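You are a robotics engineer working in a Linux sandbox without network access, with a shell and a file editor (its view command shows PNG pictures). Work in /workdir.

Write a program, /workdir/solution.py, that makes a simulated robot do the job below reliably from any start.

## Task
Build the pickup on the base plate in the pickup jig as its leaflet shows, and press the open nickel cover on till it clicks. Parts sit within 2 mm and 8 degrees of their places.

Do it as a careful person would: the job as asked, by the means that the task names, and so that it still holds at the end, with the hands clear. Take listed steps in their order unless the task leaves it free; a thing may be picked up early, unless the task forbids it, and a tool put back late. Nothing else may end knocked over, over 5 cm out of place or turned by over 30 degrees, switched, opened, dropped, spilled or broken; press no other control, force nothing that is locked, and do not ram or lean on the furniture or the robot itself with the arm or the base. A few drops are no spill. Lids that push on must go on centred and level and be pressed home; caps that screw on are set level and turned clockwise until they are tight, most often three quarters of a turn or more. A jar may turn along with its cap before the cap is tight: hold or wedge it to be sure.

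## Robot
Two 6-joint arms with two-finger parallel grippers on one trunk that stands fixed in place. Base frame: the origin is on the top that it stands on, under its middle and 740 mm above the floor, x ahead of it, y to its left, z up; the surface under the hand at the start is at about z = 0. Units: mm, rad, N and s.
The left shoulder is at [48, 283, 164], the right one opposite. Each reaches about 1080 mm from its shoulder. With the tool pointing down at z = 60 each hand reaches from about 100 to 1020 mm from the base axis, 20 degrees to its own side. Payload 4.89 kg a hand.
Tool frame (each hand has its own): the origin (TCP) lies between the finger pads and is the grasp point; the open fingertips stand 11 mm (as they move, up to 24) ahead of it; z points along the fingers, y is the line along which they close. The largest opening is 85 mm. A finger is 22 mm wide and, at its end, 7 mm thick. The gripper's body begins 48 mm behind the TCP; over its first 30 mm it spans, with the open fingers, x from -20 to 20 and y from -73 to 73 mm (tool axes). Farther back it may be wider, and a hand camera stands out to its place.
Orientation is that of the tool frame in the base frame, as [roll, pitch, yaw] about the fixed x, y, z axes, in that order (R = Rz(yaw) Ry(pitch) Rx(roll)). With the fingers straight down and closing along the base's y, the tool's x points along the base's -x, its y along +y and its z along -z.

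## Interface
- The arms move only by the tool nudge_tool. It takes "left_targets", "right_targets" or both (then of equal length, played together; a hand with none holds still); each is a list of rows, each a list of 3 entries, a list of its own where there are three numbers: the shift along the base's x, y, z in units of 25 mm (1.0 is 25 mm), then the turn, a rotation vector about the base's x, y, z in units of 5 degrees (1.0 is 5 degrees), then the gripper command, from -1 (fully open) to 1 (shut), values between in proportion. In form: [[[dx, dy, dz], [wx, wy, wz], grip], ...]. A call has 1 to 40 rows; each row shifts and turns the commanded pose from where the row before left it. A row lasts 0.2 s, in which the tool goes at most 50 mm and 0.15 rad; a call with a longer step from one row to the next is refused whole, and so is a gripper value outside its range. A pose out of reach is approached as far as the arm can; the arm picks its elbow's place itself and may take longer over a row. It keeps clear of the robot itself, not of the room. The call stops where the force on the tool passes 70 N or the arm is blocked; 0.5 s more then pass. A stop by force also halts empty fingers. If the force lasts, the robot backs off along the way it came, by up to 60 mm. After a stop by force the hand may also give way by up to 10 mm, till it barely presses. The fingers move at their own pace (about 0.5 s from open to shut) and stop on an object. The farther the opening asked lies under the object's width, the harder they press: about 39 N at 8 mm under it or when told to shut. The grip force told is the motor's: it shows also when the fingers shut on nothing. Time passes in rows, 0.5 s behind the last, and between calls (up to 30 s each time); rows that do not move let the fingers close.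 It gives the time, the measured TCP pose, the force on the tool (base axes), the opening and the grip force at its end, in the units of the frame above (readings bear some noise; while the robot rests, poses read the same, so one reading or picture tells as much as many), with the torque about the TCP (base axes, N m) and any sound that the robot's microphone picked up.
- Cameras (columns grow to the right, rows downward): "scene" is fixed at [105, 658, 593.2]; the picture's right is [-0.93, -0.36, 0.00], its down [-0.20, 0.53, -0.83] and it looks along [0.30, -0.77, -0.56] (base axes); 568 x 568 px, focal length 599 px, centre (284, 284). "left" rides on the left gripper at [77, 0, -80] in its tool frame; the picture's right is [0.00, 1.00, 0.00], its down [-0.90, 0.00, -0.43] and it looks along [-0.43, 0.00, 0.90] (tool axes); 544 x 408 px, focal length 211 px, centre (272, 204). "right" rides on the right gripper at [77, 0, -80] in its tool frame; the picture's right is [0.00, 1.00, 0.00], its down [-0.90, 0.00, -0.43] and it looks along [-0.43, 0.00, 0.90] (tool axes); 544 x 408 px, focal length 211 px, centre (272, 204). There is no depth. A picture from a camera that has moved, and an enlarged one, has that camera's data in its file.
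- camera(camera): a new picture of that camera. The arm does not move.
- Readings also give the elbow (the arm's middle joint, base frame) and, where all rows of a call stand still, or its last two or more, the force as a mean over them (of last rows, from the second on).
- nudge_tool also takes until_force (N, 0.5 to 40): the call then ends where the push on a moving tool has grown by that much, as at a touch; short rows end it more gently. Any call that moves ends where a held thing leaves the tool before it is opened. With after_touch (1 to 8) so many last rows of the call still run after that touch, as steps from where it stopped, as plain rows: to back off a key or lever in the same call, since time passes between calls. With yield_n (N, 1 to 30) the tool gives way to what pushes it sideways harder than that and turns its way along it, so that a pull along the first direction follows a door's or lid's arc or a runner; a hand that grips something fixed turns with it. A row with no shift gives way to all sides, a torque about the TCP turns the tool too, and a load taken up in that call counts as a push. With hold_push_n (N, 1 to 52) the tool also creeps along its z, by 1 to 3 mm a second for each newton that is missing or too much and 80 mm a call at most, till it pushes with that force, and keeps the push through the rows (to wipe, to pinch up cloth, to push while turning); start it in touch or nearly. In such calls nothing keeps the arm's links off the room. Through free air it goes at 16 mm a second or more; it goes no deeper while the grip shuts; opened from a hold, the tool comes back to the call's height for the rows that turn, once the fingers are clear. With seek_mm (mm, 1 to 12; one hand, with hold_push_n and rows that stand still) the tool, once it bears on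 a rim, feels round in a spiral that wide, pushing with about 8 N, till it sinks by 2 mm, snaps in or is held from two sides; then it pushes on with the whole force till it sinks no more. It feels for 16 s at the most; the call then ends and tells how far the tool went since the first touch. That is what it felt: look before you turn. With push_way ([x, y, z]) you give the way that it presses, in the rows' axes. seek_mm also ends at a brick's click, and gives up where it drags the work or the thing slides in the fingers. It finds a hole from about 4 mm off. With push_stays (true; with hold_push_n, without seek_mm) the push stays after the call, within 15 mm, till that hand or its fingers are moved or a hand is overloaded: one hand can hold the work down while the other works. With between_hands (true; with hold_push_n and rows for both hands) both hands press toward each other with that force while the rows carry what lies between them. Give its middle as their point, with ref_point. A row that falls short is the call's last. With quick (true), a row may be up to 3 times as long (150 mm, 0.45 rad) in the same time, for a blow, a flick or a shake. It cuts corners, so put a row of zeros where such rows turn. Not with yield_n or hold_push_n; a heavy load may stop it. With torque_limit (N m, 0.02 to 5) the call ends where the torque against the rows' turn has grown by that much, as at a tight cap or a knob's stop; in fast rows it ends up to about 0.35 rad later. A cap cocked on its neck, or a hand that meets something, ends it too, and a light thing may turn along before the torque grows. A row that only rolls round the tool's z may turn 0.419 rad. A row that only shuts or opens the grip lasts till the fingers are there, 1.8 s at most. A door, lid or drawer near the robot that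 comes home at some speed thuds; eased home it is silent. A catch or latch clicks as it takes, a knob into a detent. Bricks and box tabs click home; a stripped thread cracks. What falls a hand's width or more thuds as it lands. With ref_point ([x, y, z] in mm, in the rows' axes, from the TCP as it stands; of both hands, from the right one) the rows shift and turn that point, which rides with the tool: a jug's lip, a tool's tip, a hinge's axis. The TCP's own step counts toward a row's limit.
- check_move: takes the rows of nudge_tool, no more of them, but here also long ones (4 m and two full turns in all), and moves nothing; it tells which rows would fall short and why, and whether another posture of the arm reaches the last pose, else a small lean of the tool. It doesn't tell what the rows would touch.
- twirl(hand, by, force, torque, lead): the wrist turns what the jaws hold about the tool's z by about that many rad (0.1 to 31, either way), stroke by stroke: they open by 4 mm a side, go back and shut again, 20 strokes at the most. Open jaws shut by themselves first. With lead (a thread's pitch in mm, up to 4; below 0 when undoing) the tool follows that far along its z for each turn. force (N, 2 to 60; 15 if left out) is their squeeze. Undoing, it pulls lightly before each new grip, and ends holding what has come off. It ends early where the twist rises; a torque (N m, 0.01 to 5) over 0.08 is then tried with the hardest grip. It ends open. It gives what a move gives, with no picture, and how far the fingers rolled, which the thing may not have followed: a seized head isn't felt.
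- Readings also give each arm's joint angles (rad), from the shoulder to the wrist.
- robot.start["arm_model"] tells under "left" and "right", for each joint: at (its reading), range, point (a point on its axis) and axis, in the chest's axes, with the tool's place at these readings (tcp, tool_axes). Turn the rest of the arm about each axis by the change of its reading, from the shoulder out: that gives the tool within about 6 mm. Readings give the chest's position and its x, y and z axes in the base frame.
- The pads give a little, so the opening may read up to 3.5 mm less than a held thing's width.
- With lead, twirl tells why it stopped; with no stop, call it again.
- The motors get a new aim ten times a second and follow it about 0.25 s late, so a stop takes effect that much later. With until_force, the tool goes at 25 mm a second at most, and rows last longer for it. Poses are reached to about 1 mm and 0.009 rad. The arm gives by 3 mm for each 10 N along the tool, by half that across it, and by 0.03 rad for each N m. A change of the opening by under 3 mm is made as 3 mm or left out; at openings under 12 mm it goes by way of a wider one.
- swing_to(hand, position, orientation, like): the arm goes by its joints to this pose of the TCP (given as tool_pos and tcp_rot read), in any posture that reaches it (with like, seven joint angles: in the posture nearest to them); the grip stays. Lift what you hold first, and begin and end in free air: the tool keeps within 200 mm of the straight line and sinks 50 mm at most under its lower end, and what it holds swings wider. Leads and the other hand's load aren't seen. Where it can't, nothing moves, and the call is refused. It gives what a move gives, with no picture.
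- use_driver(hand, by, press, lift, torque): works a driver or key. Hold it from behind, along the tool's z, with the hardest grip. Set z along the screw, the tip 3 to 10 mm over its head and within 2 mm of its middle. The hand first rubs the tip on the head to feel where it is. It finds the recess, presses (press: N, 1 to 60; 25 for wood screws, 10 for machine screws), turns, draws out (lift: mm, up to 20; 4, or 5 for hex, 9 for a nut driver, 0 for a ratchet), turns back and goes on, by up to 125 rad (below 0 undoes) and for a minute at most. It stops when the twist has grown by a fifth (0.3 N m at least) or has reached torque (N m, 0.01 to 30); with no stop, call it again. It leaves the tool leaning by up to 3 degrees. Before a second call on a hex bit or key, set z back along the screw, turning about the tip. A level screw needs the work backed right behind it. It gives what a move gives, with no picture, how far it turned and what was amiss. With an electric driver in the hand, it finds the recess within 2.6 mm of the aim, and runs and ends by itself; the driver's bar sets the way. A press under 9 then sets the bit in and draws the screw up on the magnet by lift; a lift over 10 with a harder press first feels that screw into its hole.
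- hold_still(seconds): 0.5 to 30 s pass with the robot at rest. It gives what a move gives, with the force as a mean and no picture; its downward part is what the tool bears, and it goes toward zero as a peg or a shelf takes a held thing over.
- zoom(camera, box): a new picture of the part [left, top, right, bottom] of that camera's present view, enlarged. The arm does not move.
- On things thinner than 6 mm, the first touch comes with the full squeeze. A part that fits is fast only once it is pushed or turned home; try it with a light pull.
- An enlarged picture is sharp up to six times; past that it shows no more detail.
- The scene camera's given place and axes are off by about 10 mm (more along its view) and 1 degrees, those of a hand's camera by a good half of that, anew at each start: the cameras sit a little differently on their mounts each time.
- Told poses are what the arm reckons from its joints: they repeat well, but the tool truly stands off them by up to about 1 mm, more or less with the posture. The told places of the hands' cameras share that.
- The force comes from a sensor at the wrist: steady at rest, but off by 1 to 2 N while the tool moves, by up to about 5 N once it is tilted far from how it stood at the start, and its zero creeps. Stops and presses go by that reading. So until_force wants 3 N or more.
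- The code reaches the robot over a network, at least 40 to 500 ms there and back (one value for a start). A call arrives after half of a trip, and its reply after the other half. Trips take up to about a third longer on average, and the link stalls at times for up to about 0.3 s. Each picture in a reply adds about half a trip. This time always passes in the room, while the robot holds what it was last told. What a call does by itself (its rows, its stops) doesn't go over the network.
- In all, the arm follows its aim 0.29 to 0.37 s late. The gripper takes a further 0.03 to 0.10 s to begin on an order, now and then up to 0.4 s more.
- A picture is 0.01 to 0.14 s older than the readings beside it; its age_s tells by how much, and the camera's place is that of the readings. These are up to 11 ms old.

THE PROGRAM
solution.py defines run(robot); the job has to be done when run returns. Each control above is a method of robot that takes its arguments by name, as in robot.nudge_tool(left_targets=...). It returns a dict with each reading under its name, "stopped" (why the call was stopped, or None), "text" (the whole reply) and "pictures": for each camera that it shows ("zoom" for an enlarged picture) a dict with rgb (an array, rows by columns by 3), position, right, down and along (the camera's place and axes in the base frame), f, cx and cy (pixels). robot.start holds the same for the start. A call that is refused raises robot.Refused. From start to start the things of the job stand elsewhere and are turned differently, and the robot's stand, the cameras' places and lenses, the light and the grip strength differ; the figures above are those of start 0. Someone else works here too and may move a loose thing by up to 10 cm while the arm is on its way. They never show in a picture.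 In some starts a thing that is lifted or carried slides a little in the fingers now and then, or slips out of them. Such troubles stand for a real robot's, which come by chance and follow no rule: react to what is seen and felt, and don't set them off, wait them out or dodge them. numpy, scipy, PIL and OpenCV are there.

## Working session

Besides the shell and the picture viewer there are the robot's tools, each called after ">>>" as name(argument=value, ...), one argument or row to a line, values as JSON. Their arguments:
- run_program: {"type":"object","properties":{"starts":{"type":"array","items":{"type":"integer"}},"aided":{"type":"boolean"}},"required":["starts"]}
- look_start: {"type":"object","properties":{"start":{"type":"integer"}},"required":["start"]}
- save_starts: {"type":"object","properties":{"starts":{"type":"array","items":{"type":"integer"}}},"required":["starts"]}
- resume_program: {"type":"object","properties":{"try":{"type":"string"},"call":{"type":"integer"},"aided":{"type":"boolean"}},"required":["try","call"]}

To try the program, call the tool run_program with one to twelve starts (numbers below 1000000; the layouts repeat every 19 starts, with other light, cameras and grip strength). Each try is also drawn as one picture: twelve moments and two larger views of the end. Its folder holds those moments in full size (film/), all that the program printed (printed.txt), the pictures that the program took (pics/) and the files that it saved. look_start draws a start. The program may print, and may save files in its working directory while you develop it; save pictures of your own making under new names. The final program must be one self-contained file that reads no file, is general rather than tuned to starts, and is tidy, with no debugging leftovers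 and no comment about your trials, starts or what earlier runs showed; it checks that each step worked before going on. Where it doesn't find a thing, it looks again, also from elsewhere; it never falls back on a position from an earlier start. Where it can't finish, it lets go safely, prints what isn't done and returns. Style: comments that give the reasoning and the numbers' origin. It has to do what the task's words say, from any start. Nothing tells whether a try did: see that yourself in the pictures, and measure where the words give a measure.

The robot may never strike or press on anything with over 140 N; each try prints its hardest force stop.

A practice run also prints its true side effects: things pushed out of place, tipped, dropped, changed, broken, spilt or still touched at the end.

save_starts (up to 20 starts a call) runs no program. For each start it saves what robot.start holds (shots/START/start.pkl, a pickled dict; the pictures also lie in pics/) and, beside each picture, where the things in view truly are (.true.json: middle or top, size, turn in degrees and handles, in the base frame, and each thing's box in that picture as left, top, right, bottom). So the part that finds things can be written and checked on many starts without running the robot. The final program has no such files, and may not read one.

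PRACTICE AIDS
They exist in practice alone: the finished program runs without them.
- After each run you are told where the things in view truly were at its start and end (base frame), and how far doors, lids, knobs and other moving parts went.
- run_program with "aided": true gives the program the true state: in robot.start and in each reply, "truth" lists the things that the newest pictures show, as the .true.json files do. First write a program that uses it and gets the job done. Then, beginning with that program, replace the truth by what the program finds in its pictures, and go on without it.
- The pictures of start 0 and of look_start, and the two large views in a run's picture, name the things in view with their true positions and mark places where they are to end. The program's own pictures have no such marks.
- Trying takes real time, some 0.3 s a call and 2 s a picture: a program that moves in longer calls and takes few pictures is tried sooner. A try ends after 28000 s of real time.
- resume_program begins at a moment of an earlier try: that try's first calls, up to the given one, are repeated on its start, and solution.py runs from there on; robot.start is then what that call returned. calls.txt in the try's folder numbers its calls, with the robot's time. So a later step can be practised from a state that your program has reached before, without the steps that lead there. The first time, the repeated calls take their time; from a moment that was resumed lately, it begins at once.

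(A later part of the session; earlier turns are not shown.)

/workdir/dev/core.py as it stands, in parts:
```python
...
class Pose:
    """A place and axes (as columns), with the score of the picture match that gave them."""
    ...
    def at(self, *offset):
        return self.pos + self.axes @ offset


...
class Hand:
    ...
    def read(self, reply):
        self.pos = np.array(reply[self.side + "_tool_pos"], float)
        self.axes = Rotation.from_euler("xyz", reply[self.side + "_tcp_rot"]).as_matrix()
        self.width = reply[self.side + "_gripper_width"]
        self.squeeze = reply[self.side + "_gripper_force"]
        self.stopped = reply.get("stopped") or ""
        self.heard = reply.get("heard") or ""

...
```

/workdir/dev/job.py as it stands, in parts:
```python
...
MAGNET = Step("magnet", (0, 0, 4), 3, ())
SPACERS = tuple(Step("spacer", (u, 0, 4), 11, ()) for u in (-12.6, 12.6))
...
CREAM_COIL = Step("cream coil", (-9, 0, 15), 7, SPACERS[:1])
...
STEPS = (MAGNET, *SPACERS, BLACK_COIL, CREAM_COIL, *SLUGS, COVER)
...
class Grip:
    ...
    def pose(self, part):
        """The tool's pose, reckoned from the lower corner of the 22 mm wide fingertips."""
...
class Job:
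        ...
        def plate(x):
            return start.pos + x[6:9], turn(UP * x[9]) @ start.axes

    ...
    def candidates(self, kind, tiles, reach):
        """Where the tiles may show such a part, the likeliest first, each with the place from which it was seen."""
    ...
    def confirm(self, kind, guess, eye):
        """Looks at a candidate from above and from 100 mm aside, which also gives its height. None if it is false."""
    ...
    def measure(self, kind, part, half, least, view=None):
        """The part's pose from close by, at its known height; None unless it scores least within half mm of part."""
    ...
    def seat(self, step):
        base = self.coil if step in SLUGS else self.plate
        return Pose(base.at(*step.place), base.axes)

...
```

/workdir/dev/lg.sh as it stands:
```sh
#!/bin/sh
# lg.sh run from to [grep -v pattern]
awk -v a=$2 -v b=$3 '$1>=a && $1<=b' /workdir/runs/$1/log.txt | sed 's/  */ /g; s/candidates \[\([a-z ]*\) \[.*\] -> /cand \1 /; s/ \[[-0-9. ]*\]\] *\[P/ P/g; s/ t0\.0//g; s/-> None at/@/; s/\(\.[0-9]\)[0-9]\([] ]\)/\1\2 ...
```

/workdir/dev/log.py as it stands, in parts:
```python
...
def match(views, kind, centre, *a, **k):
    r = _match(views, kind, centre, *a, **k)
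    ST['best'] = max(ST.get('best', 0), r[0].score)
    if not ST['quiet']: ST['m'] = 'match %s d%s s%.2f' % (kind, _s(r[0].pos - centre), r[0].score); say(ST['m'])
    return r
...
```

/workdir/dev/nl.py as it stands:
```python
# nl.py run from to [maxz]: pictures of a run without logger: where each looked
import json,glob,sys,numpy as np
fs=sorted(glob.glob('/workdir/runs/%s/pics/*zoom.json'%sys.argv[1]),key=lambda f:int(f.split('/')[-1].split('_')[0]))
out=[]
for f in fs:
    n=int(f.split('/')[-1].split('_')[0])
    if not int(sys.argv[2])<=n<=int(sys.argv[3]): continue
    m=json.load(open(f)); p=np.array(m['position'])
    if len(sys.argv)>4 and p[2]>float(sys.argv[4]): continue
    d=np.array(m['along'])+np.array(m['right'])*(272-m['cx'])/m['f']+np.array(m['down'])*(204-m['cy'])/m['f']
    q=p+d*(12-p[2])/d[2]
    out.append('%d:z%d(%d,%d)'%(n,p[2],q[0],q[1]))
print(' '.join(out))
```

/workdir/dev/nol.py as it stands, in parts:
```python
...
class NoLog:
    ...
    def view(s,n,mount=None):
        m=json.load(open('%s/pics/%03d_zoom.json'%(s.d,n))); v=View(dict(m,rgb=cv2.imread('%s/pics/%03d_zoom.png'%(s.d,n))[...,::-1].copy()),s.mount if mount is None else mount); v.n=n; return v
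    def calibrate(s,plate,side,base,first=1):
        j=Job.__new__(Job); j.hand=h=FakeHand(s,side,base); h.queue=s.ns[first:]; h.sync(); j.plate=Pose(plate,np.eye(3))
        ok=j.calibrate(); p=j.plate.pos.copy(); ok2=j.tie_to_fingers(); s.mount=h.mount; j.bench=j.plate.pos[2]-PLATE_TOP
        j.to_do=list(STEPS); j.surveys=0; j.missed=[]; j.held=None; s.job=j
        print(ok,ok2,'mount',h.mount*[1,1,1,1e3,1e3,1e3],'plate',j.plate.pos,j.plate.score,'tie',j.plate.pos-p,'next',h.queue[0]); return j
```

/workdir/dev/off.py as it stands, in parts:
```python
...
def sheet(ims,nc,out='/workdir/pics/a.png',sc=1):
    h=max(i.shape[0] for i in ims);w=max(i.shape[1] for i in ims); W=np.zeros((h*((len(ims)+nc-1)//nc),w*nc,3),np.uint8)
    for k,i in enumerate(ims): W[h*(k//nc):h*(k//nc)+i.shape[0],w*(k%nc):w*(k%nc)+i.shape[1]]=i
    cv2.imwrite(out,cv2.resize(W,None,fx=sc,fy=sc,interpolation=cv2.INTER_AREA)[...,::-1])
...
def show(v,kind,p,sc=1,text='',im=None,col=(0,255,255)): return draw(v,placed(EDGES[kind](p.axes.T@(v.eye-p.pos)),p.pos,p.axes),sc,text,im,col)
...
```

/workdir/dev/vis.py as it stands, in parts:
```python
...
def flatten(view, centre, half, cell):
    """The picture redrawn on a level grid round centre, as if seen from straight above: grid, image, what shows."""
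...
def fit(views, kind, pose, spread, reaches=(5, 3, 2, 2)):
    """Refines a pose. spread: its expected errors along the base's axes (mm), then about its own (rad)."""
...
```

```bash
cd /workdir && python dev/nl.py 055_start161 44 52; cat > /tmp/t.py <<'E'
exec(open('/workdir/dev/nol.py').read())
N=NoLog('055_start161'); j=N.calibrate([285,50,26],'right',[60,-420])
j.wood=np.median([N.view(n).rgb[::8,::8] for n in (728,730,732,734,736,738,740,742,744)],axis=(0,1,2))
j.coil=j.seat(CREAM_COIL); j.to_do=list(STEPS[-2:])
ims=[]
for n in (754,770):
    v=N.view(n); p=match([v],'slug',[232,19,j.bench+14],10,[np.eye(3)],0.15)[0]; p=fit([v],'slug',p,[1,1,0,0,0,0]); print(n,p.pos,p.score)
for t,ns in ((736,(746,748)),(761,(763,765)),(777,(779,781))):
    v=N.view(t); pt=np.array([232,19,j.bench])
    for g,eye in j.candidates('slug',[(pt,v)],15):
        q=list(ns); j.overlook=lambda *a:N.view(q.pop(0))
        r=j.confirm('slug',g,eye); print(t,g.pos,g.score,'->',r and (r.pose.pos,r.pose.score,r.flat))
        if r: ims+=[show(N.view(n),'slug',r.pose) for n in ns]
    for n in ns:
        v=N.view(n); p=match([v],'slug',[232,19,j.bench+14],10,[np.eye(3)],0.15)[0]; p=fit([v],'slug',p,[1,1,0,0,0,0]); print('  single',n,p.pos,p.score,v.eye)
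sheet(ims[:4],2)
E
python /tmp/t.py
```

```text
50:z174(372,55) 52:z360(412,-184)
True True mount [-2.8  -6.24  6.64 -4.53 -5.69  6.63] plate [284.52  49.27  26.  ] 0.8021404147148132 tie [ 0.84 -0.03  0.  ] next 52
754 [230.43  16.56  14.  ] 0.7043197751045227
770 [230.34  16.54  14.  ] 0.719948947429657
736 [232.5  16.   14. ] 0.947638988494873 -> (array([232.36,  16.03,  14.  ]), 1.0, True)
  single 746 [232.36  16.03  14.  ] 1.0 [229.84  13.5  250.61]
  single 748 [232.31  16.04  14.  ] 0.7827551960945129 [289.92 -63.33 251.35]
761 [232.5  16.   14. ] 0.9692525267601013 -> (array([232.26,  16.14,  14.  ]), 1.0, True)
  single 763 [232.26  16.14  14.  ] 1.0 [229.23  13.   251.31]
  single 765 [232.56  16.36  14.  ] 0.7482321262359619 [289.33 -62.68 251.85]
777 [233.  16.  14.] 0.95738685131073 -> (array([232.4 ,  16.32,  14.  ]), 1.0, True)
  single 779 [232.4   16.31  14.  ] 1.0 [230.71  13.51 251.92]
  single 781 [232.76  16.34  14.  ] 0.743292510509491 [290.73 -62.29 251.75]
```

View /workdir/pics/a.png

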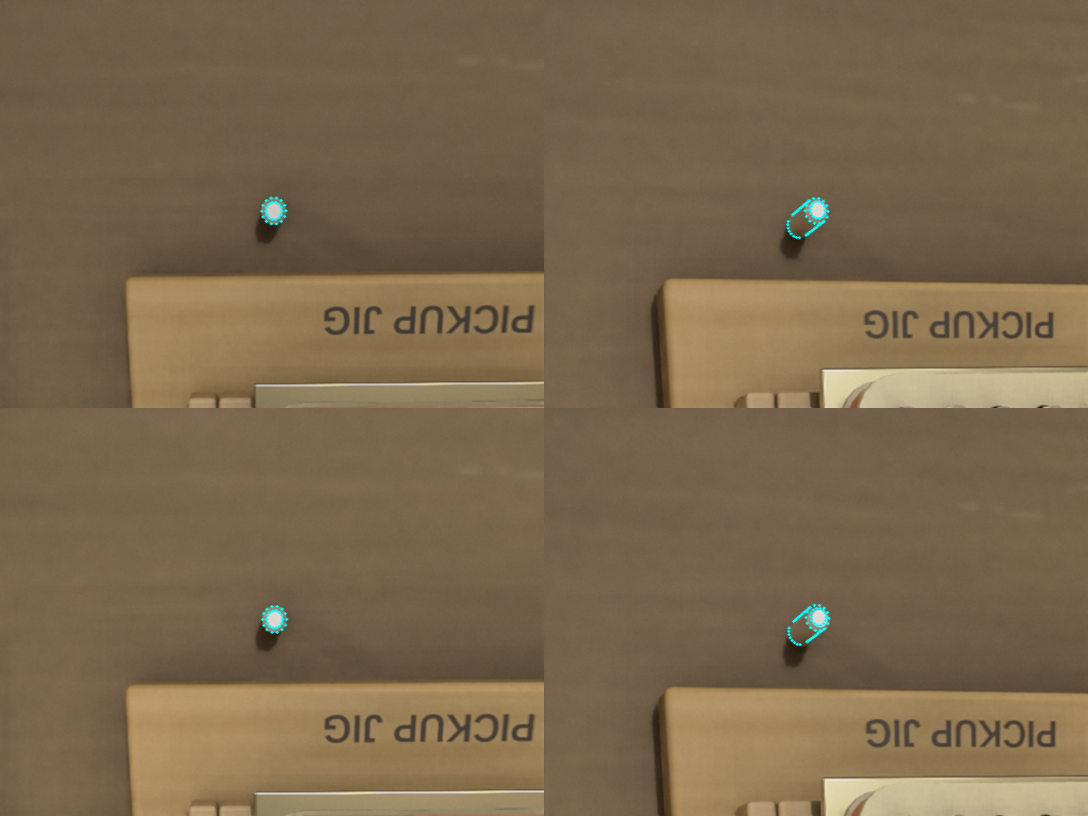

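```bash
cd /workdir && cat > /tmp/t.py <<'E'
exec(open('/workdir/dev/nol.py').read())
N=NoLog('055_start161'); j=N.calibrate([285,50,26],'right',[60,-420])
ims=[]
for n in (754,770,1526,2264,2724,3191,447,493,525,556):
    v=N.view(n); c=[232.3,16.1,14] if n>700 else None
    if c is None:
        d=v.axes@np.r_[(np.array([272,204])-v.centre)/v.f,1]; c=v.eye+d*(14-v.eye[2])/d[2]
    r=[match([v],'slug',c,3.5,[np.eye(3)],cell)[0] for cell in (0.15,0.25,0.35)]; t=match([v],'slug top',c,3.5,[np.eye(3)],0.15)[0]
    p=fit([v],'slug',r[0],[1,1,0,0,0,0],(4,3,2)); print(n,r[0].pos-c,[round(x.score,2) for x in r],'top',round(t.score,2),t.pos-c,p.pos-c,round(p.score,2))
    if len(ims)<2 or n<700: ims.append(cv2.resize(show(v,'slug',p,3)[400:850,600:1050],None,fx=.8,fy=.8))
sheet(ims,3)
E
python /tmp/t.py
```

```text
True True mount [-2.8  -6.24  6.64 -4.53 -5.69  6.63] plate [284.52  49.27  26.  ] 0.8021404147148132 tie [ 0.84 -0.03  0.  ] next 52
754 [-1.95  0.45  0.  ] [0.76, 0.75, 0.7] top 0.96 [-1.8   0.45  0.  ] [-1.87  0.46  0.  ] 0.7
770 [-1.8   0.45  0.  ] [0.76, 0.75, 0.69] top 0.96 [-1.95  0.45  0.  ] [-1.96  0.44  0.  ] 0.72
1526 [-1.8  0.3  0. ] [0.76, 0.74, 0.73] top 0.96 [-1.65  0.3   0.  ] [-1.67  0.33  0.  ] 0.71
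2264 [-1.95  0.3   0.  ] [0.76, 0.74, 0.74] top 0.97 [-1.95  0.45  0.  ] [-1.95  0.4   0.  ] 0.69
2724 [-1.8   0.45  0.  ] [0.78, 0.77, 0.68] top 0.95 [-1.8  0.6  0. ] [-1.84  0.57  0.  ] 0.72
3191 [-1.95  0.6   0.  ] [0.77, 0.76, 0.71] top 0.96 [-1.8  0.6  0. ] [-1.85  0.62  0.  ] 0.71
447 [1.2  0.15 0.  ] [0.96, 0.96, 0.94] top 0.94 [1.2  0.15 0.  ] [1.21 0.13 0.  ] 0.98
493 [0.75 0.9  0.  ] [0.9, 0.9, 0.9] top 0.83 [0.75 0.9  0.  ] [0.71 0.81 0.  ] 0.95
525 [0.9  0.45 0.  ] [0.9, 0.9, 0.87] top 0.84 [0.9 0.6 0. ] [0.88 0.52 0.  ] 0.92
556 [1.05 0.75 0.  ] [0.94, 0.95, 0.94] top 0.92 [1.05 0.9  0.  ] [1.04 0.82 0.  ] 0.95
```

View /workdir/pics/a.png

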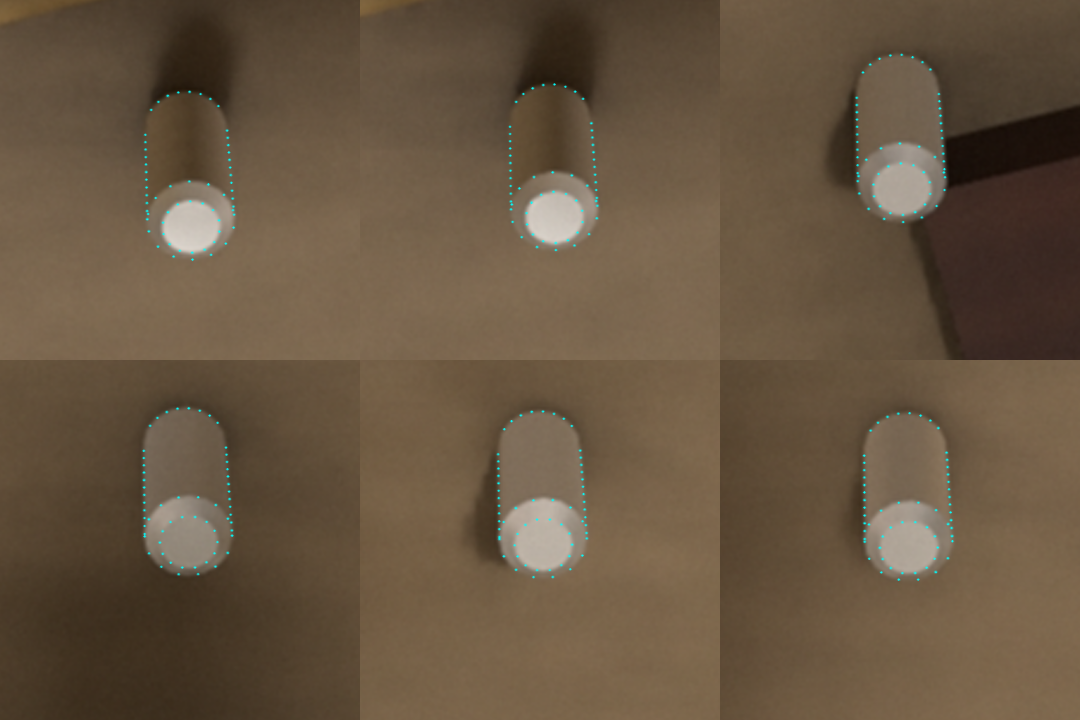

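```bash
cd /workdir && python dev/nl.py 055_start159 1 300 200; echo; python dev/nl.py 055_start169 1 300 200; grep -h "tie_to_fingers" runs/0{36,38,39,40,49,50}_*/log.txt | sed 's/.* d\[//; s/\]//; s/ s/ /' | python -c "
import sys,numpy as np
A=np.array([[float(x) for x in l.split()] for l in sys.stdin]); print(len(A),A.mean(0),A.std(0),A.min(0),A.max(0))"; for f in runs/0{36,38,39,40,49,50}_*/log.txt; do grep -c "> survey" $f; done | sort -n | uniq -c
```

```text
18:z161(279,-51) 21:z161(286,-52) 25:z185(279,-52) 28:z153(284,-57) 31:z156(284,-46) 35:z161(282,-55) 39:z161(286,-54) 43:z160(288,-51) 49:z175(341,-53) 81:z174(272,101) 83:z130(272,99) 93:z175(283,-149) 95:z149(284,-130) 96:z149(285,-46) 110:z175(285,-51) 121:z176(232,99) 123:z128(231,99) 133:z174(353,-53) 145:z176(284,-51) 158:z176(375,-253) 160:z113(375,-251) 169:z175(350,-52) 171:z153(333,-53) 172:z153(290,-52) 183:z175(285,-51) 193:z176(316,99) 195:z127(316,99) 204:z175(366,-53) 216:z175(286,-52) 228:z175(365,-237) 230:z114(365,-236) 239:z175(363,-52) 241:z153(350,-53) 242:z153(282,-52) 255:z174(285,-52) 269:z175(391,-35) 271:z116(392,-35) 280:z176(377,-54) 281:z176(284,-52) 283:z152(360,-53) 284:z152(285,-52) 293:z175(285,-52)

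18:z156(289,-50) 21:z154(291,-50) 25:z180(288,-51) 28:z155(291,-56) 31:z155(291,-45) 35:z161(282,-58) 39:z161(285,-42) 43:z161(277,-49) 49:z175(348,-51) 81:z175(260,100) 83:z131(258,100) 93:z175(283,-154) 96:z149(283,-135) 97:z149(284,-57) 109:z175(292,-52) 119:z175(314,98) 122:z126(313,98) 131:z175(356,-51) 133:z152(339,-52) 134:z152(297,-51) 145:z174(294,-51) 155:z175(232,99) 157:z127(232,99) 166:z175(372,-52) 169:z152(356,-52) 170:z152(292,-51) 181:z175(293,-52) 196:z175(396,-123) 198:z116(394,-124) 207:z175(382,-51) 208:z175(293,-51) 210:z152(364,-50) 211:z152(294,-51) 223:z174(294,-51) 233:z175(381,23) 235:z116(379,23) 244:z175(365,-51) 245:z175(295,-51) 247:z152(346,-51) 248:z152(296,-51) 259:z175(294,-51) 288:z175(149,-191) 290:z126(148,-191) 298:z175(343,-76) 300:z169(339,-76)
72 [ 0.21041667  0.00569444 -0.00083333  0.80527778] [0.7550192  0.4981182  0.00363242 0.07843915] [-1.56 -1.06 -0.01  0.63] [2.24 0.96 0.01 0.98]
     56 2
      6 3
      4 4
      2 5
      1 7
      1 9
      1 14
      1 17
```

```bash
cd /workdir && python dev/nl.py 055_start159 1 20; python dev/nl.py 055_start169 1 20; cat > /tmp/t.py <<'E'
exec(open('/workdir/dev/nol.py').read())
ims=[]
for run,ns in (('055_start159',(110,183,216,255,281,284,293)),('055_start169',(109,145,181,208,211,223,245,248))):
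    N=NoLog(run); j=N.calibrate([285,-50,26],'left',[60,420])
    for n in ns:
        v=N.view(n); pl=j.measure('plate' if n<(290 if '159' in run else 220) else "plate's free half",j.plate,2.5,0.3,v); o=[]
        im=show(v,'plate',pl,1,'%s %d'%(run[-3:],n))
        for st in (MAGNET,*SPACERS):
            t=Pose(pl.at(*st.place),pl.axes); p=j.measure(st.kind,t,4,0.55,v)
            o.append(None if not p else (np.round((p.pos-t.pos)[:2],2).tolist(),round(p.score,2)))
            if p: show(v,st.kind,p,1,'',im,(255,255,0))
        print(run,n,pl.pos,o)
        if n in (183,255,284,145,181,211): ims.append(im)
sheet(ims,3)
E
python /tmp/t.py
```

```text
6:z479(292,-50) 11:z340(292,-51) 15:z236(283,-51) 18:z161(279,-51)
6:z480(290,-41) 11:z340(288,-43) 15:z237(295,-48) 18:z156(289,-50)
True True mount [  0.67   6.81   3.33  -0.79  -0.98 -14.4 ] plate [286.   -50.72  26.17] 0.8462875485420227 tie [ 0.32  0.09 -0.  ] next 51
055_start159 110 [286.05 -50.6   26.17] [([0.33, 0.95], 0.88), None, None]
055_start159 183 [286.79 -51.26  26.17] [([0.2, 0.92], 0.85), ([-0.53, -0.59], 0.97), None]
055_start159 216 [286.71 -51.3   26.17] [([0.23, 0.88], 0.78), ([-0.51, -0.7], 1.0), None]
055_start159 255 [286.56 -51.85  26.17] [([0.2, 0.84], 0.8), ([-0.53, -0.75], 0.98), ([0.32, -0.39], 1.0)]
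055_start159 281 [286.5  -51.87  26.17] [([0.19, 0.86], 0.88), ([-0.59, -0.86], 0.7), ([0.31, -0.35], 1.0)]
055_start159 284 [286.45 -51.61  26.17] [([0.2, 0.86], 0.9), ([-0.48, -0.74], 0.85), ([0.32, -0.33], 1.0)]
055_start159 293 [286.62 -51.74  26.17] [([-3.09, 0.82], 0.82), ([-0.48, -0.75], 0.82), None]
True True mount [  1.36  -0.42 -10.58  -2.96  -1.71  -3.73] plate [285.7  -50.22  25.85] 0.8278400897979736 tie [ 1.08 -0.01 -0.  ] next 51
055_start169 109 [285.72 -50.29  25.85] [([-0.13, -0.02], 0.81), None, None]
055_start169 145 [285.78 -50.55  25.85] [([-0.13, 0.07], 0.9), ([-0.05, -0.13], 1.0), None]
055_start169 181 [285.97 -50.3   25.85] [([-0.29, 0.1], 0.75), ([-0.02, -0.14], 1.0), ([0.14, -1.28], 0.91)]
055_start169 208 [285.85 -50.25  25.85] [([-0.13, 0.09], 0.97), ([0.01, -0.27], 0.78), ([0.08, -1.21], 1.0)]
055_start169 211 [286.16 -50.21  25.85] [([-0.14, 0.22], 0.8), ([0.03, -0.23], 0.77), ([0.1, -1.22], 0.97)]
055_start169 223 [285.97 -50.47  25.85] [([-2.14, -0.12], 0.65), ([0.03, -0.06], 0.75), None]
055_start169 245 [286.15 -50.31  25.85] [([-1.37, 0.71], 0.76), ([0.02, -0.16], 0.93), None]
055_start169 248 [285.98 -50.28  25.85] [([0.02, 0.02], 0.62), ([0.01, -0.15], 0.95), None]
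```

View /workdir/pics/a.png

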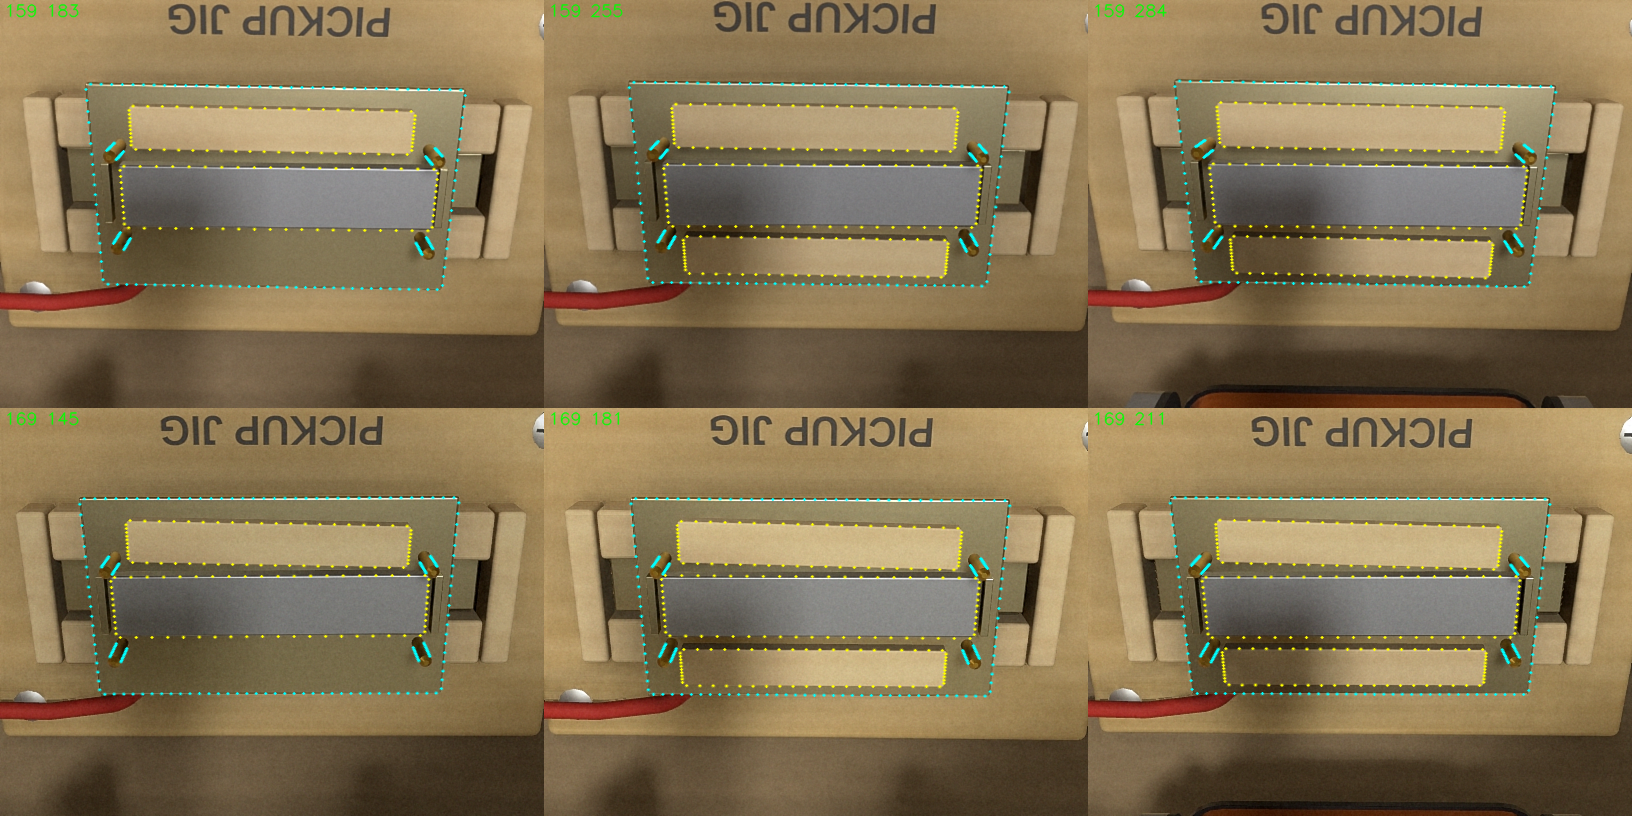

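```bash
cd /workdir && W=170 sh dev/lg.sh 050_start154 76 185 | head -90
```

```text
 78 match magnet d[0.6 -1.2 0.0] s0.8 fit P(336.4 -60.2 74.6 y-179.9 t0.1 s0.76)
 80 match magnet d[-0.3 0.3 0.0] s0.8 fit P(335.2 -59.5 49.2 y-179.9 t0.2 s0.78)
 81 match plate d[0.0 -1.5 0.0] s0.7 fit P(335.2 -1.1 25.7 y-0.0 s0.88)
 86 line_up [magnet(0, 0)] @ [336.1 -0.4 55.7] F [0.2 0.0 0.1] w 12.2 q 15.9 
 87 lower [[335.8 -0.5 47.7] 6 0.7] -> 2.2 at [335.9 -0.1 50.0] F [0.1 0.8 0.4] w 12.2 q 15.8 STOP
 87 insert [magnet 50.2] -> True
 88 open_to [20.2] @ [335.9 -0.1 50.0] F [0.2 0.5 0.8] w 19.4 q 0.0 
 93 match plate d[0.6 1.5 0.0] s0.8 fit P(335.7 0.2 25.7 y-0.1 s0.93)
 93 match magnet d[0.6 0.3 0.0] s0.8 fit P(336.4 0.7 29.7 y-0.5 s0.74)
 93 seated [magnet(0, 0) V93] -> True
 93 > attempt [spacer(-12.6, 0)] t=159
 93 cand spacer [[P(361.2 149.1 17.7 y-0.0 s0.94) P(282.2 151.1 17.7 y-0.0 s0.90) P(555.2 -149.8 17.7 y-88.0 s0.73) P(468.2 -137.8 33.7 y-0.0 s0.70) P(442.2 -123.8 33.7 y
 97 confirm [spacer P(361.2 149.1 17.7 y-0.0 s0.94) [329.6 143.6 363.0]] -> [spacer P(361.8 149.8 17.7 y-0.1 s1.00) V95 True] m0.9 P(361.9 149.8 18.2 y-0.1 t1.6 s1.00)
 98 > grasp [G(0,0,-10) P(361.8 149.8 17.7 y-0.1 s1.00)] t=172
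 101 open_to [63.0] @ [351.9 149.8 94.9] F [0.9 -0.3 0.6] w 62.6 q 0.2 
 102 match spacer d[0.3 0.3 0.0] s0.9 fit P(362.2 150.0 17.7 y-0.1 s1.00)
 103 lower [[352.2 150.0 46.7]] -> -0.1 at [351.9 149.8 46.6] F [-0.2 -0.1 0.0] w 62.6 q 0.0 
 104 match spacer d[0.0 0.0 0.0] s0.9 fit P(362.1 150.1 17.7 y-0.1 s1.00)
 106 lower [[352.1 150.2 33.3]] -> -0.4 at [352.2 150.0 32.9] F [0.6 -0.2 0.7] w 62.6 q 0.1 
 107 open_to [49.5] @ [352.2 150.0 32.9] F [0.9 -0.1 0.8] w 54.0 q 13.2 
 108 take -> G(0,0,-10)
 108 > put [spacer(-12.6, 0)] t=191
 112 match spacer d[0.3 0.0 0.0] s0.8 fit P(352.7 0.6 80.2 y0.1 t0.5 s0.82)
 114 match spacer d[0.0 0.3 0.0] s0.9 fit P(352.9 0.5 56.6 y0.2 t0.6 s0.83)
 115 match plate d[0.0 -0.3 0.0] s0.8 fit P(335.8 -0.0 25.7 y-0.0 s0.89)
 118 line_up [spacer(-12.6, 0)] @ [313.3 0.3 57.9] F [-0.2 -0.1 0.3] w 54.0 q 13.1 
 119 lower [[313.0 0.0 42.4] 6 0.7] -> 3.5 at [313.4 0.2 46.0] F [-0.2 0.2 1.9] w 54.0 q 13.2 STOP
 119 insert [spacer 44.9] -> True
 120 open_to [59.5] @ [313.4 0.2 46.0] F [-0.2 0.0 0.2] w 59.0 q 0.0 
 125 match plate d[-0.3 0.9 0.0] s0.8 fit P(335.6 0.6 25.7 y-0.2 s0.88)
 125 match spacer d[0.3 -0.6 0.0] s0.9 fit P(323.2 0.2 29.7 y-0.4 s1.00)
 125 seated [spacer(-12.6, 0) V125] -> True
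 125 > attempt [spacer(12.6, 0)] t=216
 129 confirm [spacer P(282.2 151.1 17.7 y-0.0 s0.90) [329.6 143.6 363.0]] -> [spacer P(282.5 150.7 17.7 y-1.5 s1.00) V127 True] m0.9 P(282.6 150.7 18.2 y-1.5 t1.4 s0.96)
 130 > grasp [G(0,0,10) P(282.5 150.7 17.7 y-1.5 s1.00)] t=221
 133 open_to [63.0] @ [292.9 150.4 95.5] F [0.2 -0.2 0.5] w 63.4 q 0.1 
 134 match spacer d[-0.3 0.3 0.0] s0.9 fit P(282.3 150.9 17.7 y-1.4 s1.00)
 135 lower [[292.2 150.6 46.7]] -> 0.4 at [292.6 150.5 47.2] F [0.3 0.7 0.4] w 63.4 q 0.0 
 136 match spacer d[0.6 0.0 0.0] s0.9 fit P(282.8 151.0 17.7 y-1.5 s1.00)
 138 lower [[292.8 150.7 33.3]] -> -0.1 at [293.1 151.2 33.2] F [-0.1 0.5 1.1] w 63.4 q 0.1 
 139 open_to [49.5] @ [293.1 151.2 33.1] F [0.1 0.5 0.8] w 54.0 q 12.9 
 140 take -> G(0,0,10)
 140 > put [spacer(12.6, 0)] t=240
 144 match spacer d[0.0 0.0 0.0] s0.9 fit P(377.9 0.5 79.6 y-0.3 t0.2 s0.97)
 146 match spacer d[0.0 0.3 0.0] s0.9 fit P(378.4 0.5 56.2 y-0.3 t0.2 s0.93)
 147 match plate d[0.0 0.0 0.0] s0.8 fit P(335.6 0.5 25.7 y-0.1 s0.92)
 149 line_up [spacer(12.6, 0)] @ [358.3 0.2 57.8] F [-0.3 -0.3 0.0] w 54.0 q 13.3 
 150 lower [[358.3 0.4 42.5] 6 0.7] -> 3.1 at [358.5 0.0 45.7] F [-0.5 -0.1 1.8] w 54.0 q 12.9 STOP
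 150 insert [spacer 45.0] -> True
 151 open_to [59.5] @ [358.5 0.0 45.6] F [-0.3 -0.1 1.1] w 59.0 q 0.1 
 156 match plate d[-0.3 -0.6 0.0] s0.8 fit P(335.5 0.1 25.7 y-0.1 s0.90)
 156 match spacer d[-0.6 -0.3 0.0] s0.9 fit P(347.5 -0.1 29.7 y-0.2 s0.88)
 156 seated [spacer(12.6, 0) V156] -> True
 156 > attempt [black coil(9, 0)] t=264
 156 cand black coil [[P(178.2 -224.8 10.7 y-0.0 s0.93) P(199.2 -128.8 10.7 y-64.0 s0.91) [239.5 1.5 361.2]]]
 160 confirm [black coil P(178.2 -224.8 10.7 y-0.0 s0.93) [240.1 -142.7 360.6]] -> [black coil P(178.5 -224.6 10.7 y-0.8 s0.96) V158 True] m0.8 P(178.5 -224.6 10.9 y-0.8 
 161 > grasp [G(0,0,0) P(178.5 -224.6 10.7 y-0.8 s0.96)] t=278
 164 open_to [77.0] @ [178.5 -224.4 94.6] F [-0.2 0.2 0.3] w 77.0 q 0.0 
 165 match black coil d[0.0 0.3 0.0] s0.9 fit P(178.6 -224.4 10.7 y-0.7 s0.98)
 166 lower [[178.6 -224.4 36.3]] -> -0.2 at [178.7 -224.5 36.1] F [0.0 0.0 0.6] w 77.0 q 0.1 
 167 match black coil d[0.0 -0.3 0.0] s0.9 fit P(178.7 -224.7 10.7 y-0.7 s1.00)
 169 lower [[178.7 -224.7 18.5]] -> 0.7 at [178.8 -224.8 19.3] F [-0.1 0.1 0.5] w 77.0 q 0.1 
 170 open_to [58.0] @ [178.8 -224.7 19.6] F [-0.1 0.1 1.4] w 67.7 q 27.1 
 171 take -> G(0,0,0)
 171 > put [black coil(9, 0)] t=299
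 175 match black coil d[0.3 0.0 0.0] s0.8 fit P(374.3 0.3 86.0 y0.0 t0.1 s0.91)
 176 match plate d[0.0 0.0 0.0] s0.8 fit P(335.6 0.3 25.7 y-0.1 s0.87)
 176 match magnet d[0.0 0.6 0.0] s0.9 fit P(335.7 0.8 29.7 y-0.1 s0.93)
 176 seated [magnet(0, 0) V176 0.3] -> True
 176 match spacer d[0.3 -0.6 0.0] s0.9 fit P(323.2 -0.3 29.7 y-0.4 s0.50)
 176 seated [spacer(-12.6, 0) V176 0.3] -> True
 176 match spacer d[-0.3 -0.3 0.0] s0.9 fit P(347.7 -0.0 29.7 y-0.4 s0.97)
 176 seated [spacer(12.6, 0) V176 0.3] -> True
 178 match black coil d[-0.3 0.0 0.0] s0.8 fit P(374.9 -0.1 64.5 y0.0 t0.3 s0.94)
 179 match plate d[0.0 0.0 0.0] s0.8 fit P(335.5 0.3 25.7 y-0.1 s0.84)
 184 line_up [black coil(9, 0)] @ [344.9 0.1 58.9] F [-0.1 0.5 -0.4] w 67.7 q 26.6 
 185 lower [[344.9 0.1 47.0] 8 0.7] -> 2.2 at [345.2 0.0 49.3] F [-0.6 1.1 5.8] w 67.7 q 27.3 
 185 insert [black coil 49.5] -> True
```

```bash
cd /workdir && cat > dev/st9.py <<'E'
# spacers against the plate at first check and at the last; the plate's wander
exec(open('/workdir/dev/off.py').read())
import re
P=lambda l:np.array([float(x) for x in re.search(r'fit P\((\S+) (\S+) \S+ y(\S+)',l).groups()])[:2]
F={};W={}
for d in sorted(sum((glob.glob('/workdir/runs/%s_*'%p) for p in sys.argv[1:]),[])):
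    L=open(d+'/log.txt').read().split('\n'); plate=None; first={}; seq={}
    for i,l in enumerate(L):
        if re.search(r'match plate.* fit',l): plate=P(l); seq.setdefault('p0',plate)
        m=re.search(r'seated \[(\w+|\w+ coil)\((\S+), (\S+)\) V\d+( 0.30)?\] -> (True|False)',l)
        if m and 'fit' in L[i-1] and m[1]!='slug':
            u=float(m[2]); p=P(L[i-1]); e=p-plate-[u,0]
            if m[1] in('magnet','spacer'): F.setdefault((m[1],u,bool(m[4])),[]).append((*e,int(d.split('start')[1]),m[5]=='True'))
            if not m[4] and m[5]=='True': seq[m[1]+m[2]]=plate if m[1] in('magnet','spacer','black coil') else p-[u,0]
    k=list(seq)
    for a,b in zip(k,k[1:]): W.setdefault((a,b),[]).append(seq[b]-seq[a])
    if 'cover0' in seq: W.setdefault(('spacer12.6','END'),[]).append(seq['cover0']-seq['spacer12.6']); W.setdefault(('p0','END'),[]).append(seq['cover0']-seq['p0'])
for k in sorted(F):
    A=np.array(F[k]); r=np.hypot(*A[:,:2].T); print(k,len(A),'mean',A[:,:2].mean(0),'sd',A[:,:2].std(0),'r>.8',(r>.8).sum(),'r>1',(r>1).sum(),'max',r.max().round(2),'rej',(A[:,3]==0).sum())
for k in W:
    A=np.array(W[k]); r=np.hypot(*A.T)
    if len(A)>5: print(k,len(A),'mean',A.mean(0),'sd',A.std(0),'max',r.max().round(2))
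E
python dev/st9.py 036 038 039 040 049 050
```

```text
('magnet', 0.0, False) 75 mean [0.1  0.02] sd [0.47 0.48] r>.8 21 r>1 8 max 1.59 rej 3
('magnet', 0.0, True) 35 mean [-0.05  0.01] sd [0.47 0.51] r>.8 12 r>1 5 max 1.2 rej 0
('spacer', -12.6, False) 77 mean [-0.37 -0.13] sd [0.44 0.55] r>.8 28 r>1 17 max 2.39 rej 4
('spacer', -12.6, True) 70 mean [-0.32 -0.03] sd [0.35 0.48] r>.8 21 r>1 9 max 1.25 rej 0
('spacer', 12.6, False) 74 mean [-0.25 -0.1 ] sd [0.45 0.45] r>.8 17 r>1 9 max 1.76 rej 2
('spacer', 12.6, True) 35 mean [-0.26 -0.03] sd [0.45 0.36] r>.8 7 r>1 4 max 1.18 rej 0
('p0', 'magnet0') 72 mean [0.15 0.15] sd [0.94 0.78] max 3.19
('magnet0', 'spacer-12.6') 72 mean [ 0.06 -0.03] sd [0.18 0.45] max 1.32
('spacer-12.6', 'spacer12.6') 72 mean [ 0.06 -0.02] sd [0.25 0.39] max 0.93
('spacer12.6', 'black coil9') 71 mean [ 0.03 -0.01] sd [0.17 0.19] max 0.62
('black coil9', 'cream coil-9') 71 mean [ 0.23 -0.08] sd [0.35 0.42] max 1.21
('cream coil-9', 'cover0') 71 mean [-0.04 -0.32] sd [0.42 0.66] max 2.16
('spacer12.6', 'END') 71 mean [ 0.22 -0.42] sd [0.45 0.64] max 2.2
('p0', 'END') 71 mean [ 0.5  -0.32] sd [0.98 1.01] max 2.98
```

```bash
cd /workdir && python dev/nl.py 055_start159 293 600 200; echo;  python dev/nl.py 055_start169 259 600 200; tail -22 runs/055_start159/calls.txt | tr '\n' ';'
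```

```text
293:z175(285,-52) 303:z175(125,-123) 305:z117(125,-123) 314:z175(359,-54) 315:z175(286,-52) 317:z152(340,-53) 318:z152(288,-52) 330:z174(285,-52) 359:z175(184,-175) 361:z127(185,-175) 369:z176(337,-79) 371:z170(333,-78) 372:z170(286,-48) 381:z175(285,-52) 390:z174(409,-196) 392:z126(410,-196) 400:z174(336,-69) 403:z171(335,-69) 404:z171(286,-50) 412:z175(285,-52) 421:z175(378,-104) 423:z127(378,-104) 432:z175(337,-58) 434:z170(333,-58) 435:z170(286,-52) 446:z174(285,-52) 455:z175(434,-130) 458:z127(435,-130) 466:z174(336,-49) 468:z170(334,-48) 469:z170(285,-53) 478:z174(285,-52) 492:z175(371,-126) 494:z127(373,-126) 502:z175(336,-39) 504:z170(333,-39) 505:z170(285,-55) 515:z175(285,-52) 529:z175(413,22) 531:z127(414,22) 539:z176(336,-29) 541:z171(334,-29) 542:z171(285,-56) 553:z175(285,-52) 562:z175(158,29) 564:z122(160,28) 573:z175(374,-55) 574:z175(285,-53) 576:z162(362,-55) 577:z162(286,-53) 586:z176(285,-53) 589:z176(285,-53)

259:z175(294,-51) 288:z175(149,-191) 290:z126(148,-191) 298:z175(343,-76) 300:z169(339,-76) 301:z169(294,-48) 310:z175(293,-51) 319:z175(265,44) 321:z126(264,44) 330:z174(344,-67) 332:z169(340,-67) 333:z169(294,-50) 345:z175(294,-51) 354:z176(410,-58) 356:z126(409,-58) 364:z175(343,-57) 367:z169(340,-57) 368:z169(294,-51) 378:z174(294,-51) 387:z175(420,-36) 390:z126(419,-36) 400:z174(294,-51) 411:z175(419,-37) 414:z127(418,-37) 422:z176(344,-47) 424:z169(340,-47) 425:z169(294,-51) 433:z174(294,-51) 443:z175(222,-15) 445:z127(220,-15) 453:z175(343,-37) 455:z170(340,-38) 456:z170(294,-52) 466:z175(294,-51) 475:z175(328,-142) 477:z127(327,-142) 485:z175(343,-27) 487:z169(340,-28) 488:z169(295,-53) 498:z174(294,-51) 507:z175(146,21) 510:z120(144,20) 518:z175(381,-52) 519:z175(294,-52) 521:z161(368,-52) 522:z161(294,-52) 531:z175(294,-52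) 535:z175(294,-52)
527 696.2 s zoom;528 697.7 s nudge_tool;529 697.8 s zoom;530 697.9 s zoom;531 699.5 s nudge_tool;532 701.0 s nudge_tool;533 708.0 s nudge_tool;534 709.0 s nudge_tool;535 710.9 s nudge_tool;536 712.2 s nudge_tool;537 712.3 s check_move;538 713.3 s nudge_tool;539 713.4 s zoom;540 713.6 s check_move;541 714.7 s nudge_tool;542 714.8 s zoom;543 715.9 s nudge_tool;544 720.0 s nudge_tool;545 727.2 s nudge_tool;546 729.1 s nudge_tool;547 730.1 s nudge_tool;548 733.0 s nudge_tool;
```

```bash
cd /workdir && cat > /tmp/t.py <<'E'
exec(open('/workdir/dev/nol.py').read())
ims=[]
for run,ns in (('055_start159',(293,330,381,446,515,553,574,586)),('055_start169',(248,259,310,378,433,498,519,531))):
    N=NoLog(run); j=N.calibrate([285,-50,26],'left',[60,420]); P=j.plate.pos
    for n in ns:
        v=N.view(n); grid,flat,_=flatten(v,P+[-16,0,2],(8,42),0.11)
        im=np.clip((flat**2-8)*1.6,0,255).astype(np.uint8).copy()
        for y in (-36.4,-27,27,36.4):
            c=int(round(y/0.11+im.shape[1]//2)); im[:25,c]=(255,0,0); im[-25:,c]=(255,0,0)
        cv2.putText(im,'%s %d'%(run[-3:],n),(200,14),0,.5,(0,255,0),1); ims.append(im)
ims=[ims[k//2+8*(k%2)] for k in range(16)]
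sheet(ims,2)
E
python /tmp/t.py
```

```text
True True mount [  0.67   6.81   3.33  -0.79  -0.98 -14.4 ] plate [286.   -50.72  26.17] 0.8462875485420227 tie [ 0.32  0.09 -0.  ] next 51
True True mount [  1.36  -0.42 -10.58  -2.96  -1.71  -3.73] plate [285.7  -50.22  25.85] 0.8278400897979736 tie [ 1.08 -0.01 -0.  ] next 51
```

View /workdir/pics/a.png

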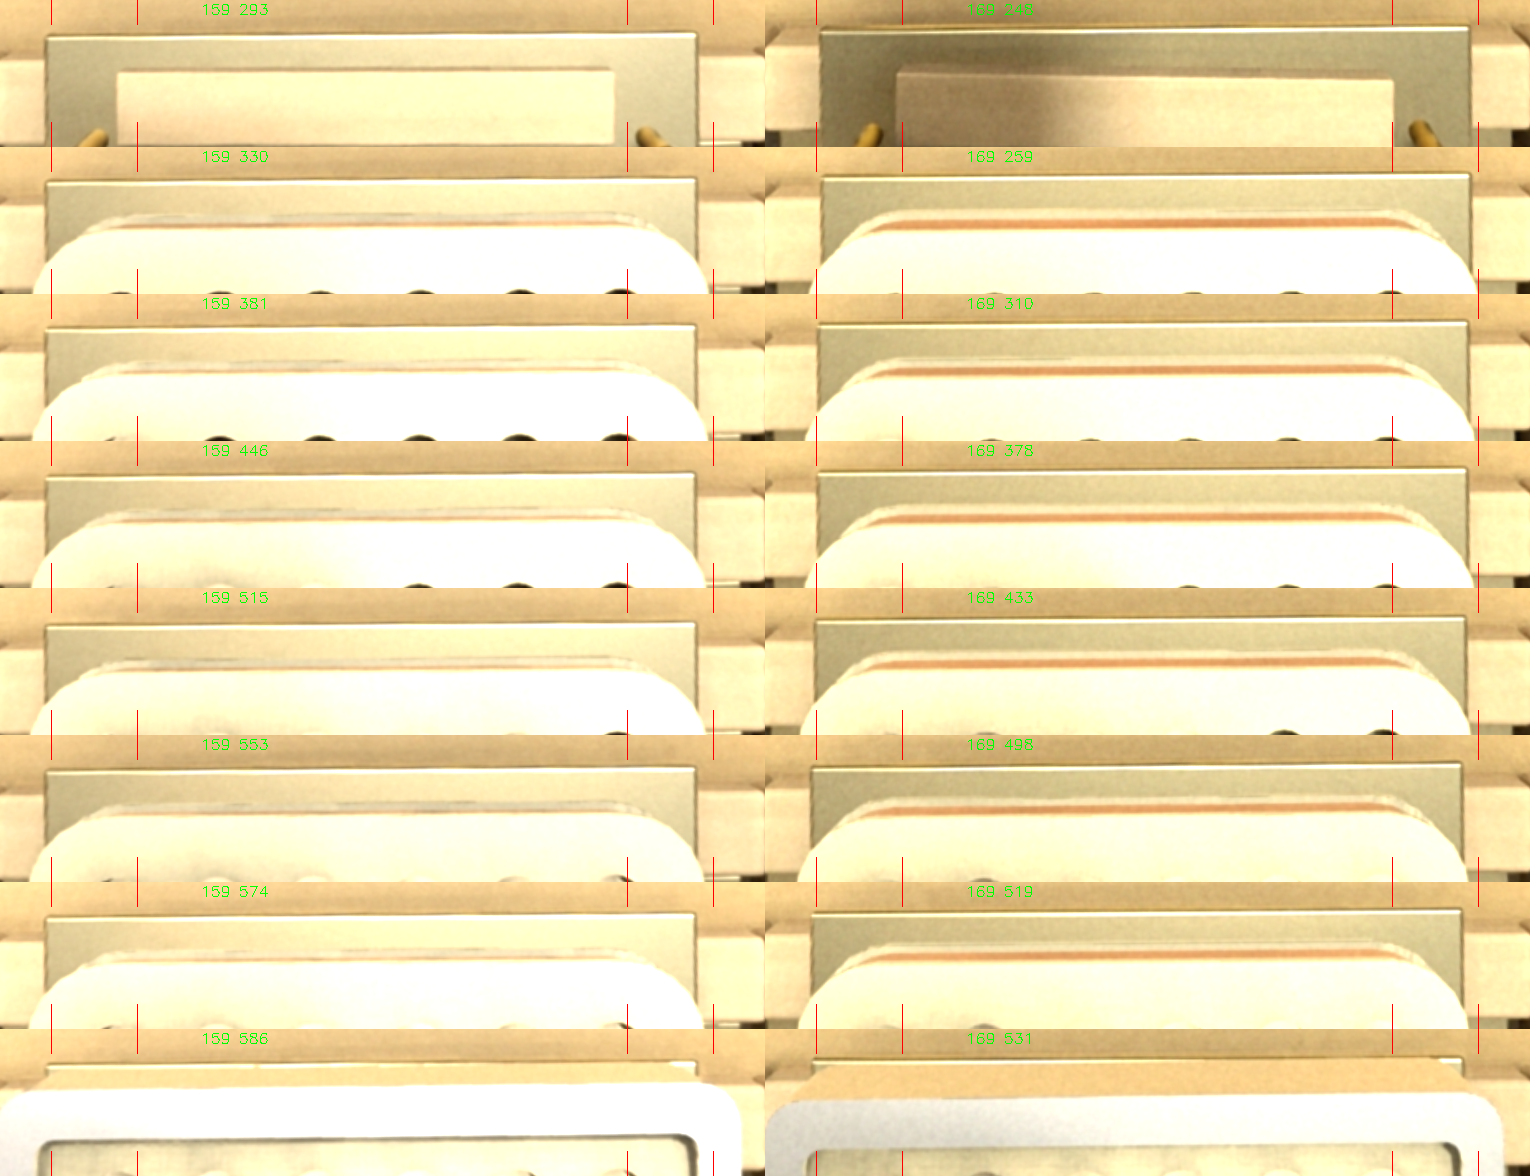

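```bash
cd /workdir && cat dev/res.py; printf 'def run(robot):\n    robot.hold_still(seconds=0.5)\n' > solution.py
```

```text
# res.py run call experiment.py [todo_index] : builds solution.py that restores the job's state and runs exp(job)
import sys,pickle,subprocess
import numpy as np
run,call,exp=sys.argv[1],int(sys.argv[2]),sys.argv[3]
ev=pickle.load(open('/workdir/runs/%s/ev.pkl'%run,'rb'))
S=[e for e in ev if e[0]=='state' and e[1]<=call]
if S: st=S[-1][2]
else:
    m=[e for e in ev if e[0]=='view' and e[1]<=call][-1][2]; p=[e for e in ev if e[0]=='fit' and e[2].startswith('plate')][-1]
    st=dict(side='left',mount=list(m['mount']),plate=(list(p[3]),p[4].tolist()),coil=None,held=None,todo=list(range(3,12)),wood=[140,110,80],grip=-1,last=None,lens=211.0)
if len(sys.argv)>4: st['todo']=list(range(int(sys.argv[4]),12))
head='''
STATE=%r
def _restore(s, robot):
    st=STATE; h=Hand.__new__(Hand); h.robot,h.side=robot,st['side']; h.base=np.array([60.,420 if h.side=='left' else -420])
    h.lens=dict(rgb=np.zeros((408,544,3)),f=st['lens']); h.mount=np.array(st['mount']); h.grip=st['grip']; h.loaded=False
    h.read(robot.hold_still(seconds=0.5)); h.aim,h.aim_axes=h.pos,h.axes
    P=lambda p: p and Pose(p[0],np.array(p[1]))
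    s.hands=[h]; s.hand=h; s.plate,s.coil,s.held=P(st['plate']),P(st['coil']),P(st['held']); h.loaded=bool(s.held)
    s.last_seen=st['last'] and np.array(st['last']); s.to_do=[STEPS[i] for i in st['todo']]; s.yard=None
    s.tiles,s.guesses,s.surveys,s.insertions=[],{},0,Counter(); s.bench=s.plate.pos[2]-PLATE_TOP; s.wood=np.array(st['wood']); ST['job']=s
Job.__init__=_restore; Job.set_up=lambda s: None; _build=Job.build
'''%(eval(repr(st).replace('np.float64','float').replace('np.float32','float')),)
src=''.join(open('/workdir/dev/'+f).read() for f in ('core.py','vis.py','job.py','log.py'))+head+open(exp).read()+'\nJob.build=exp\n'
open('/workdir/solution.py','w').write(src); compile(src,'s','exec')
```

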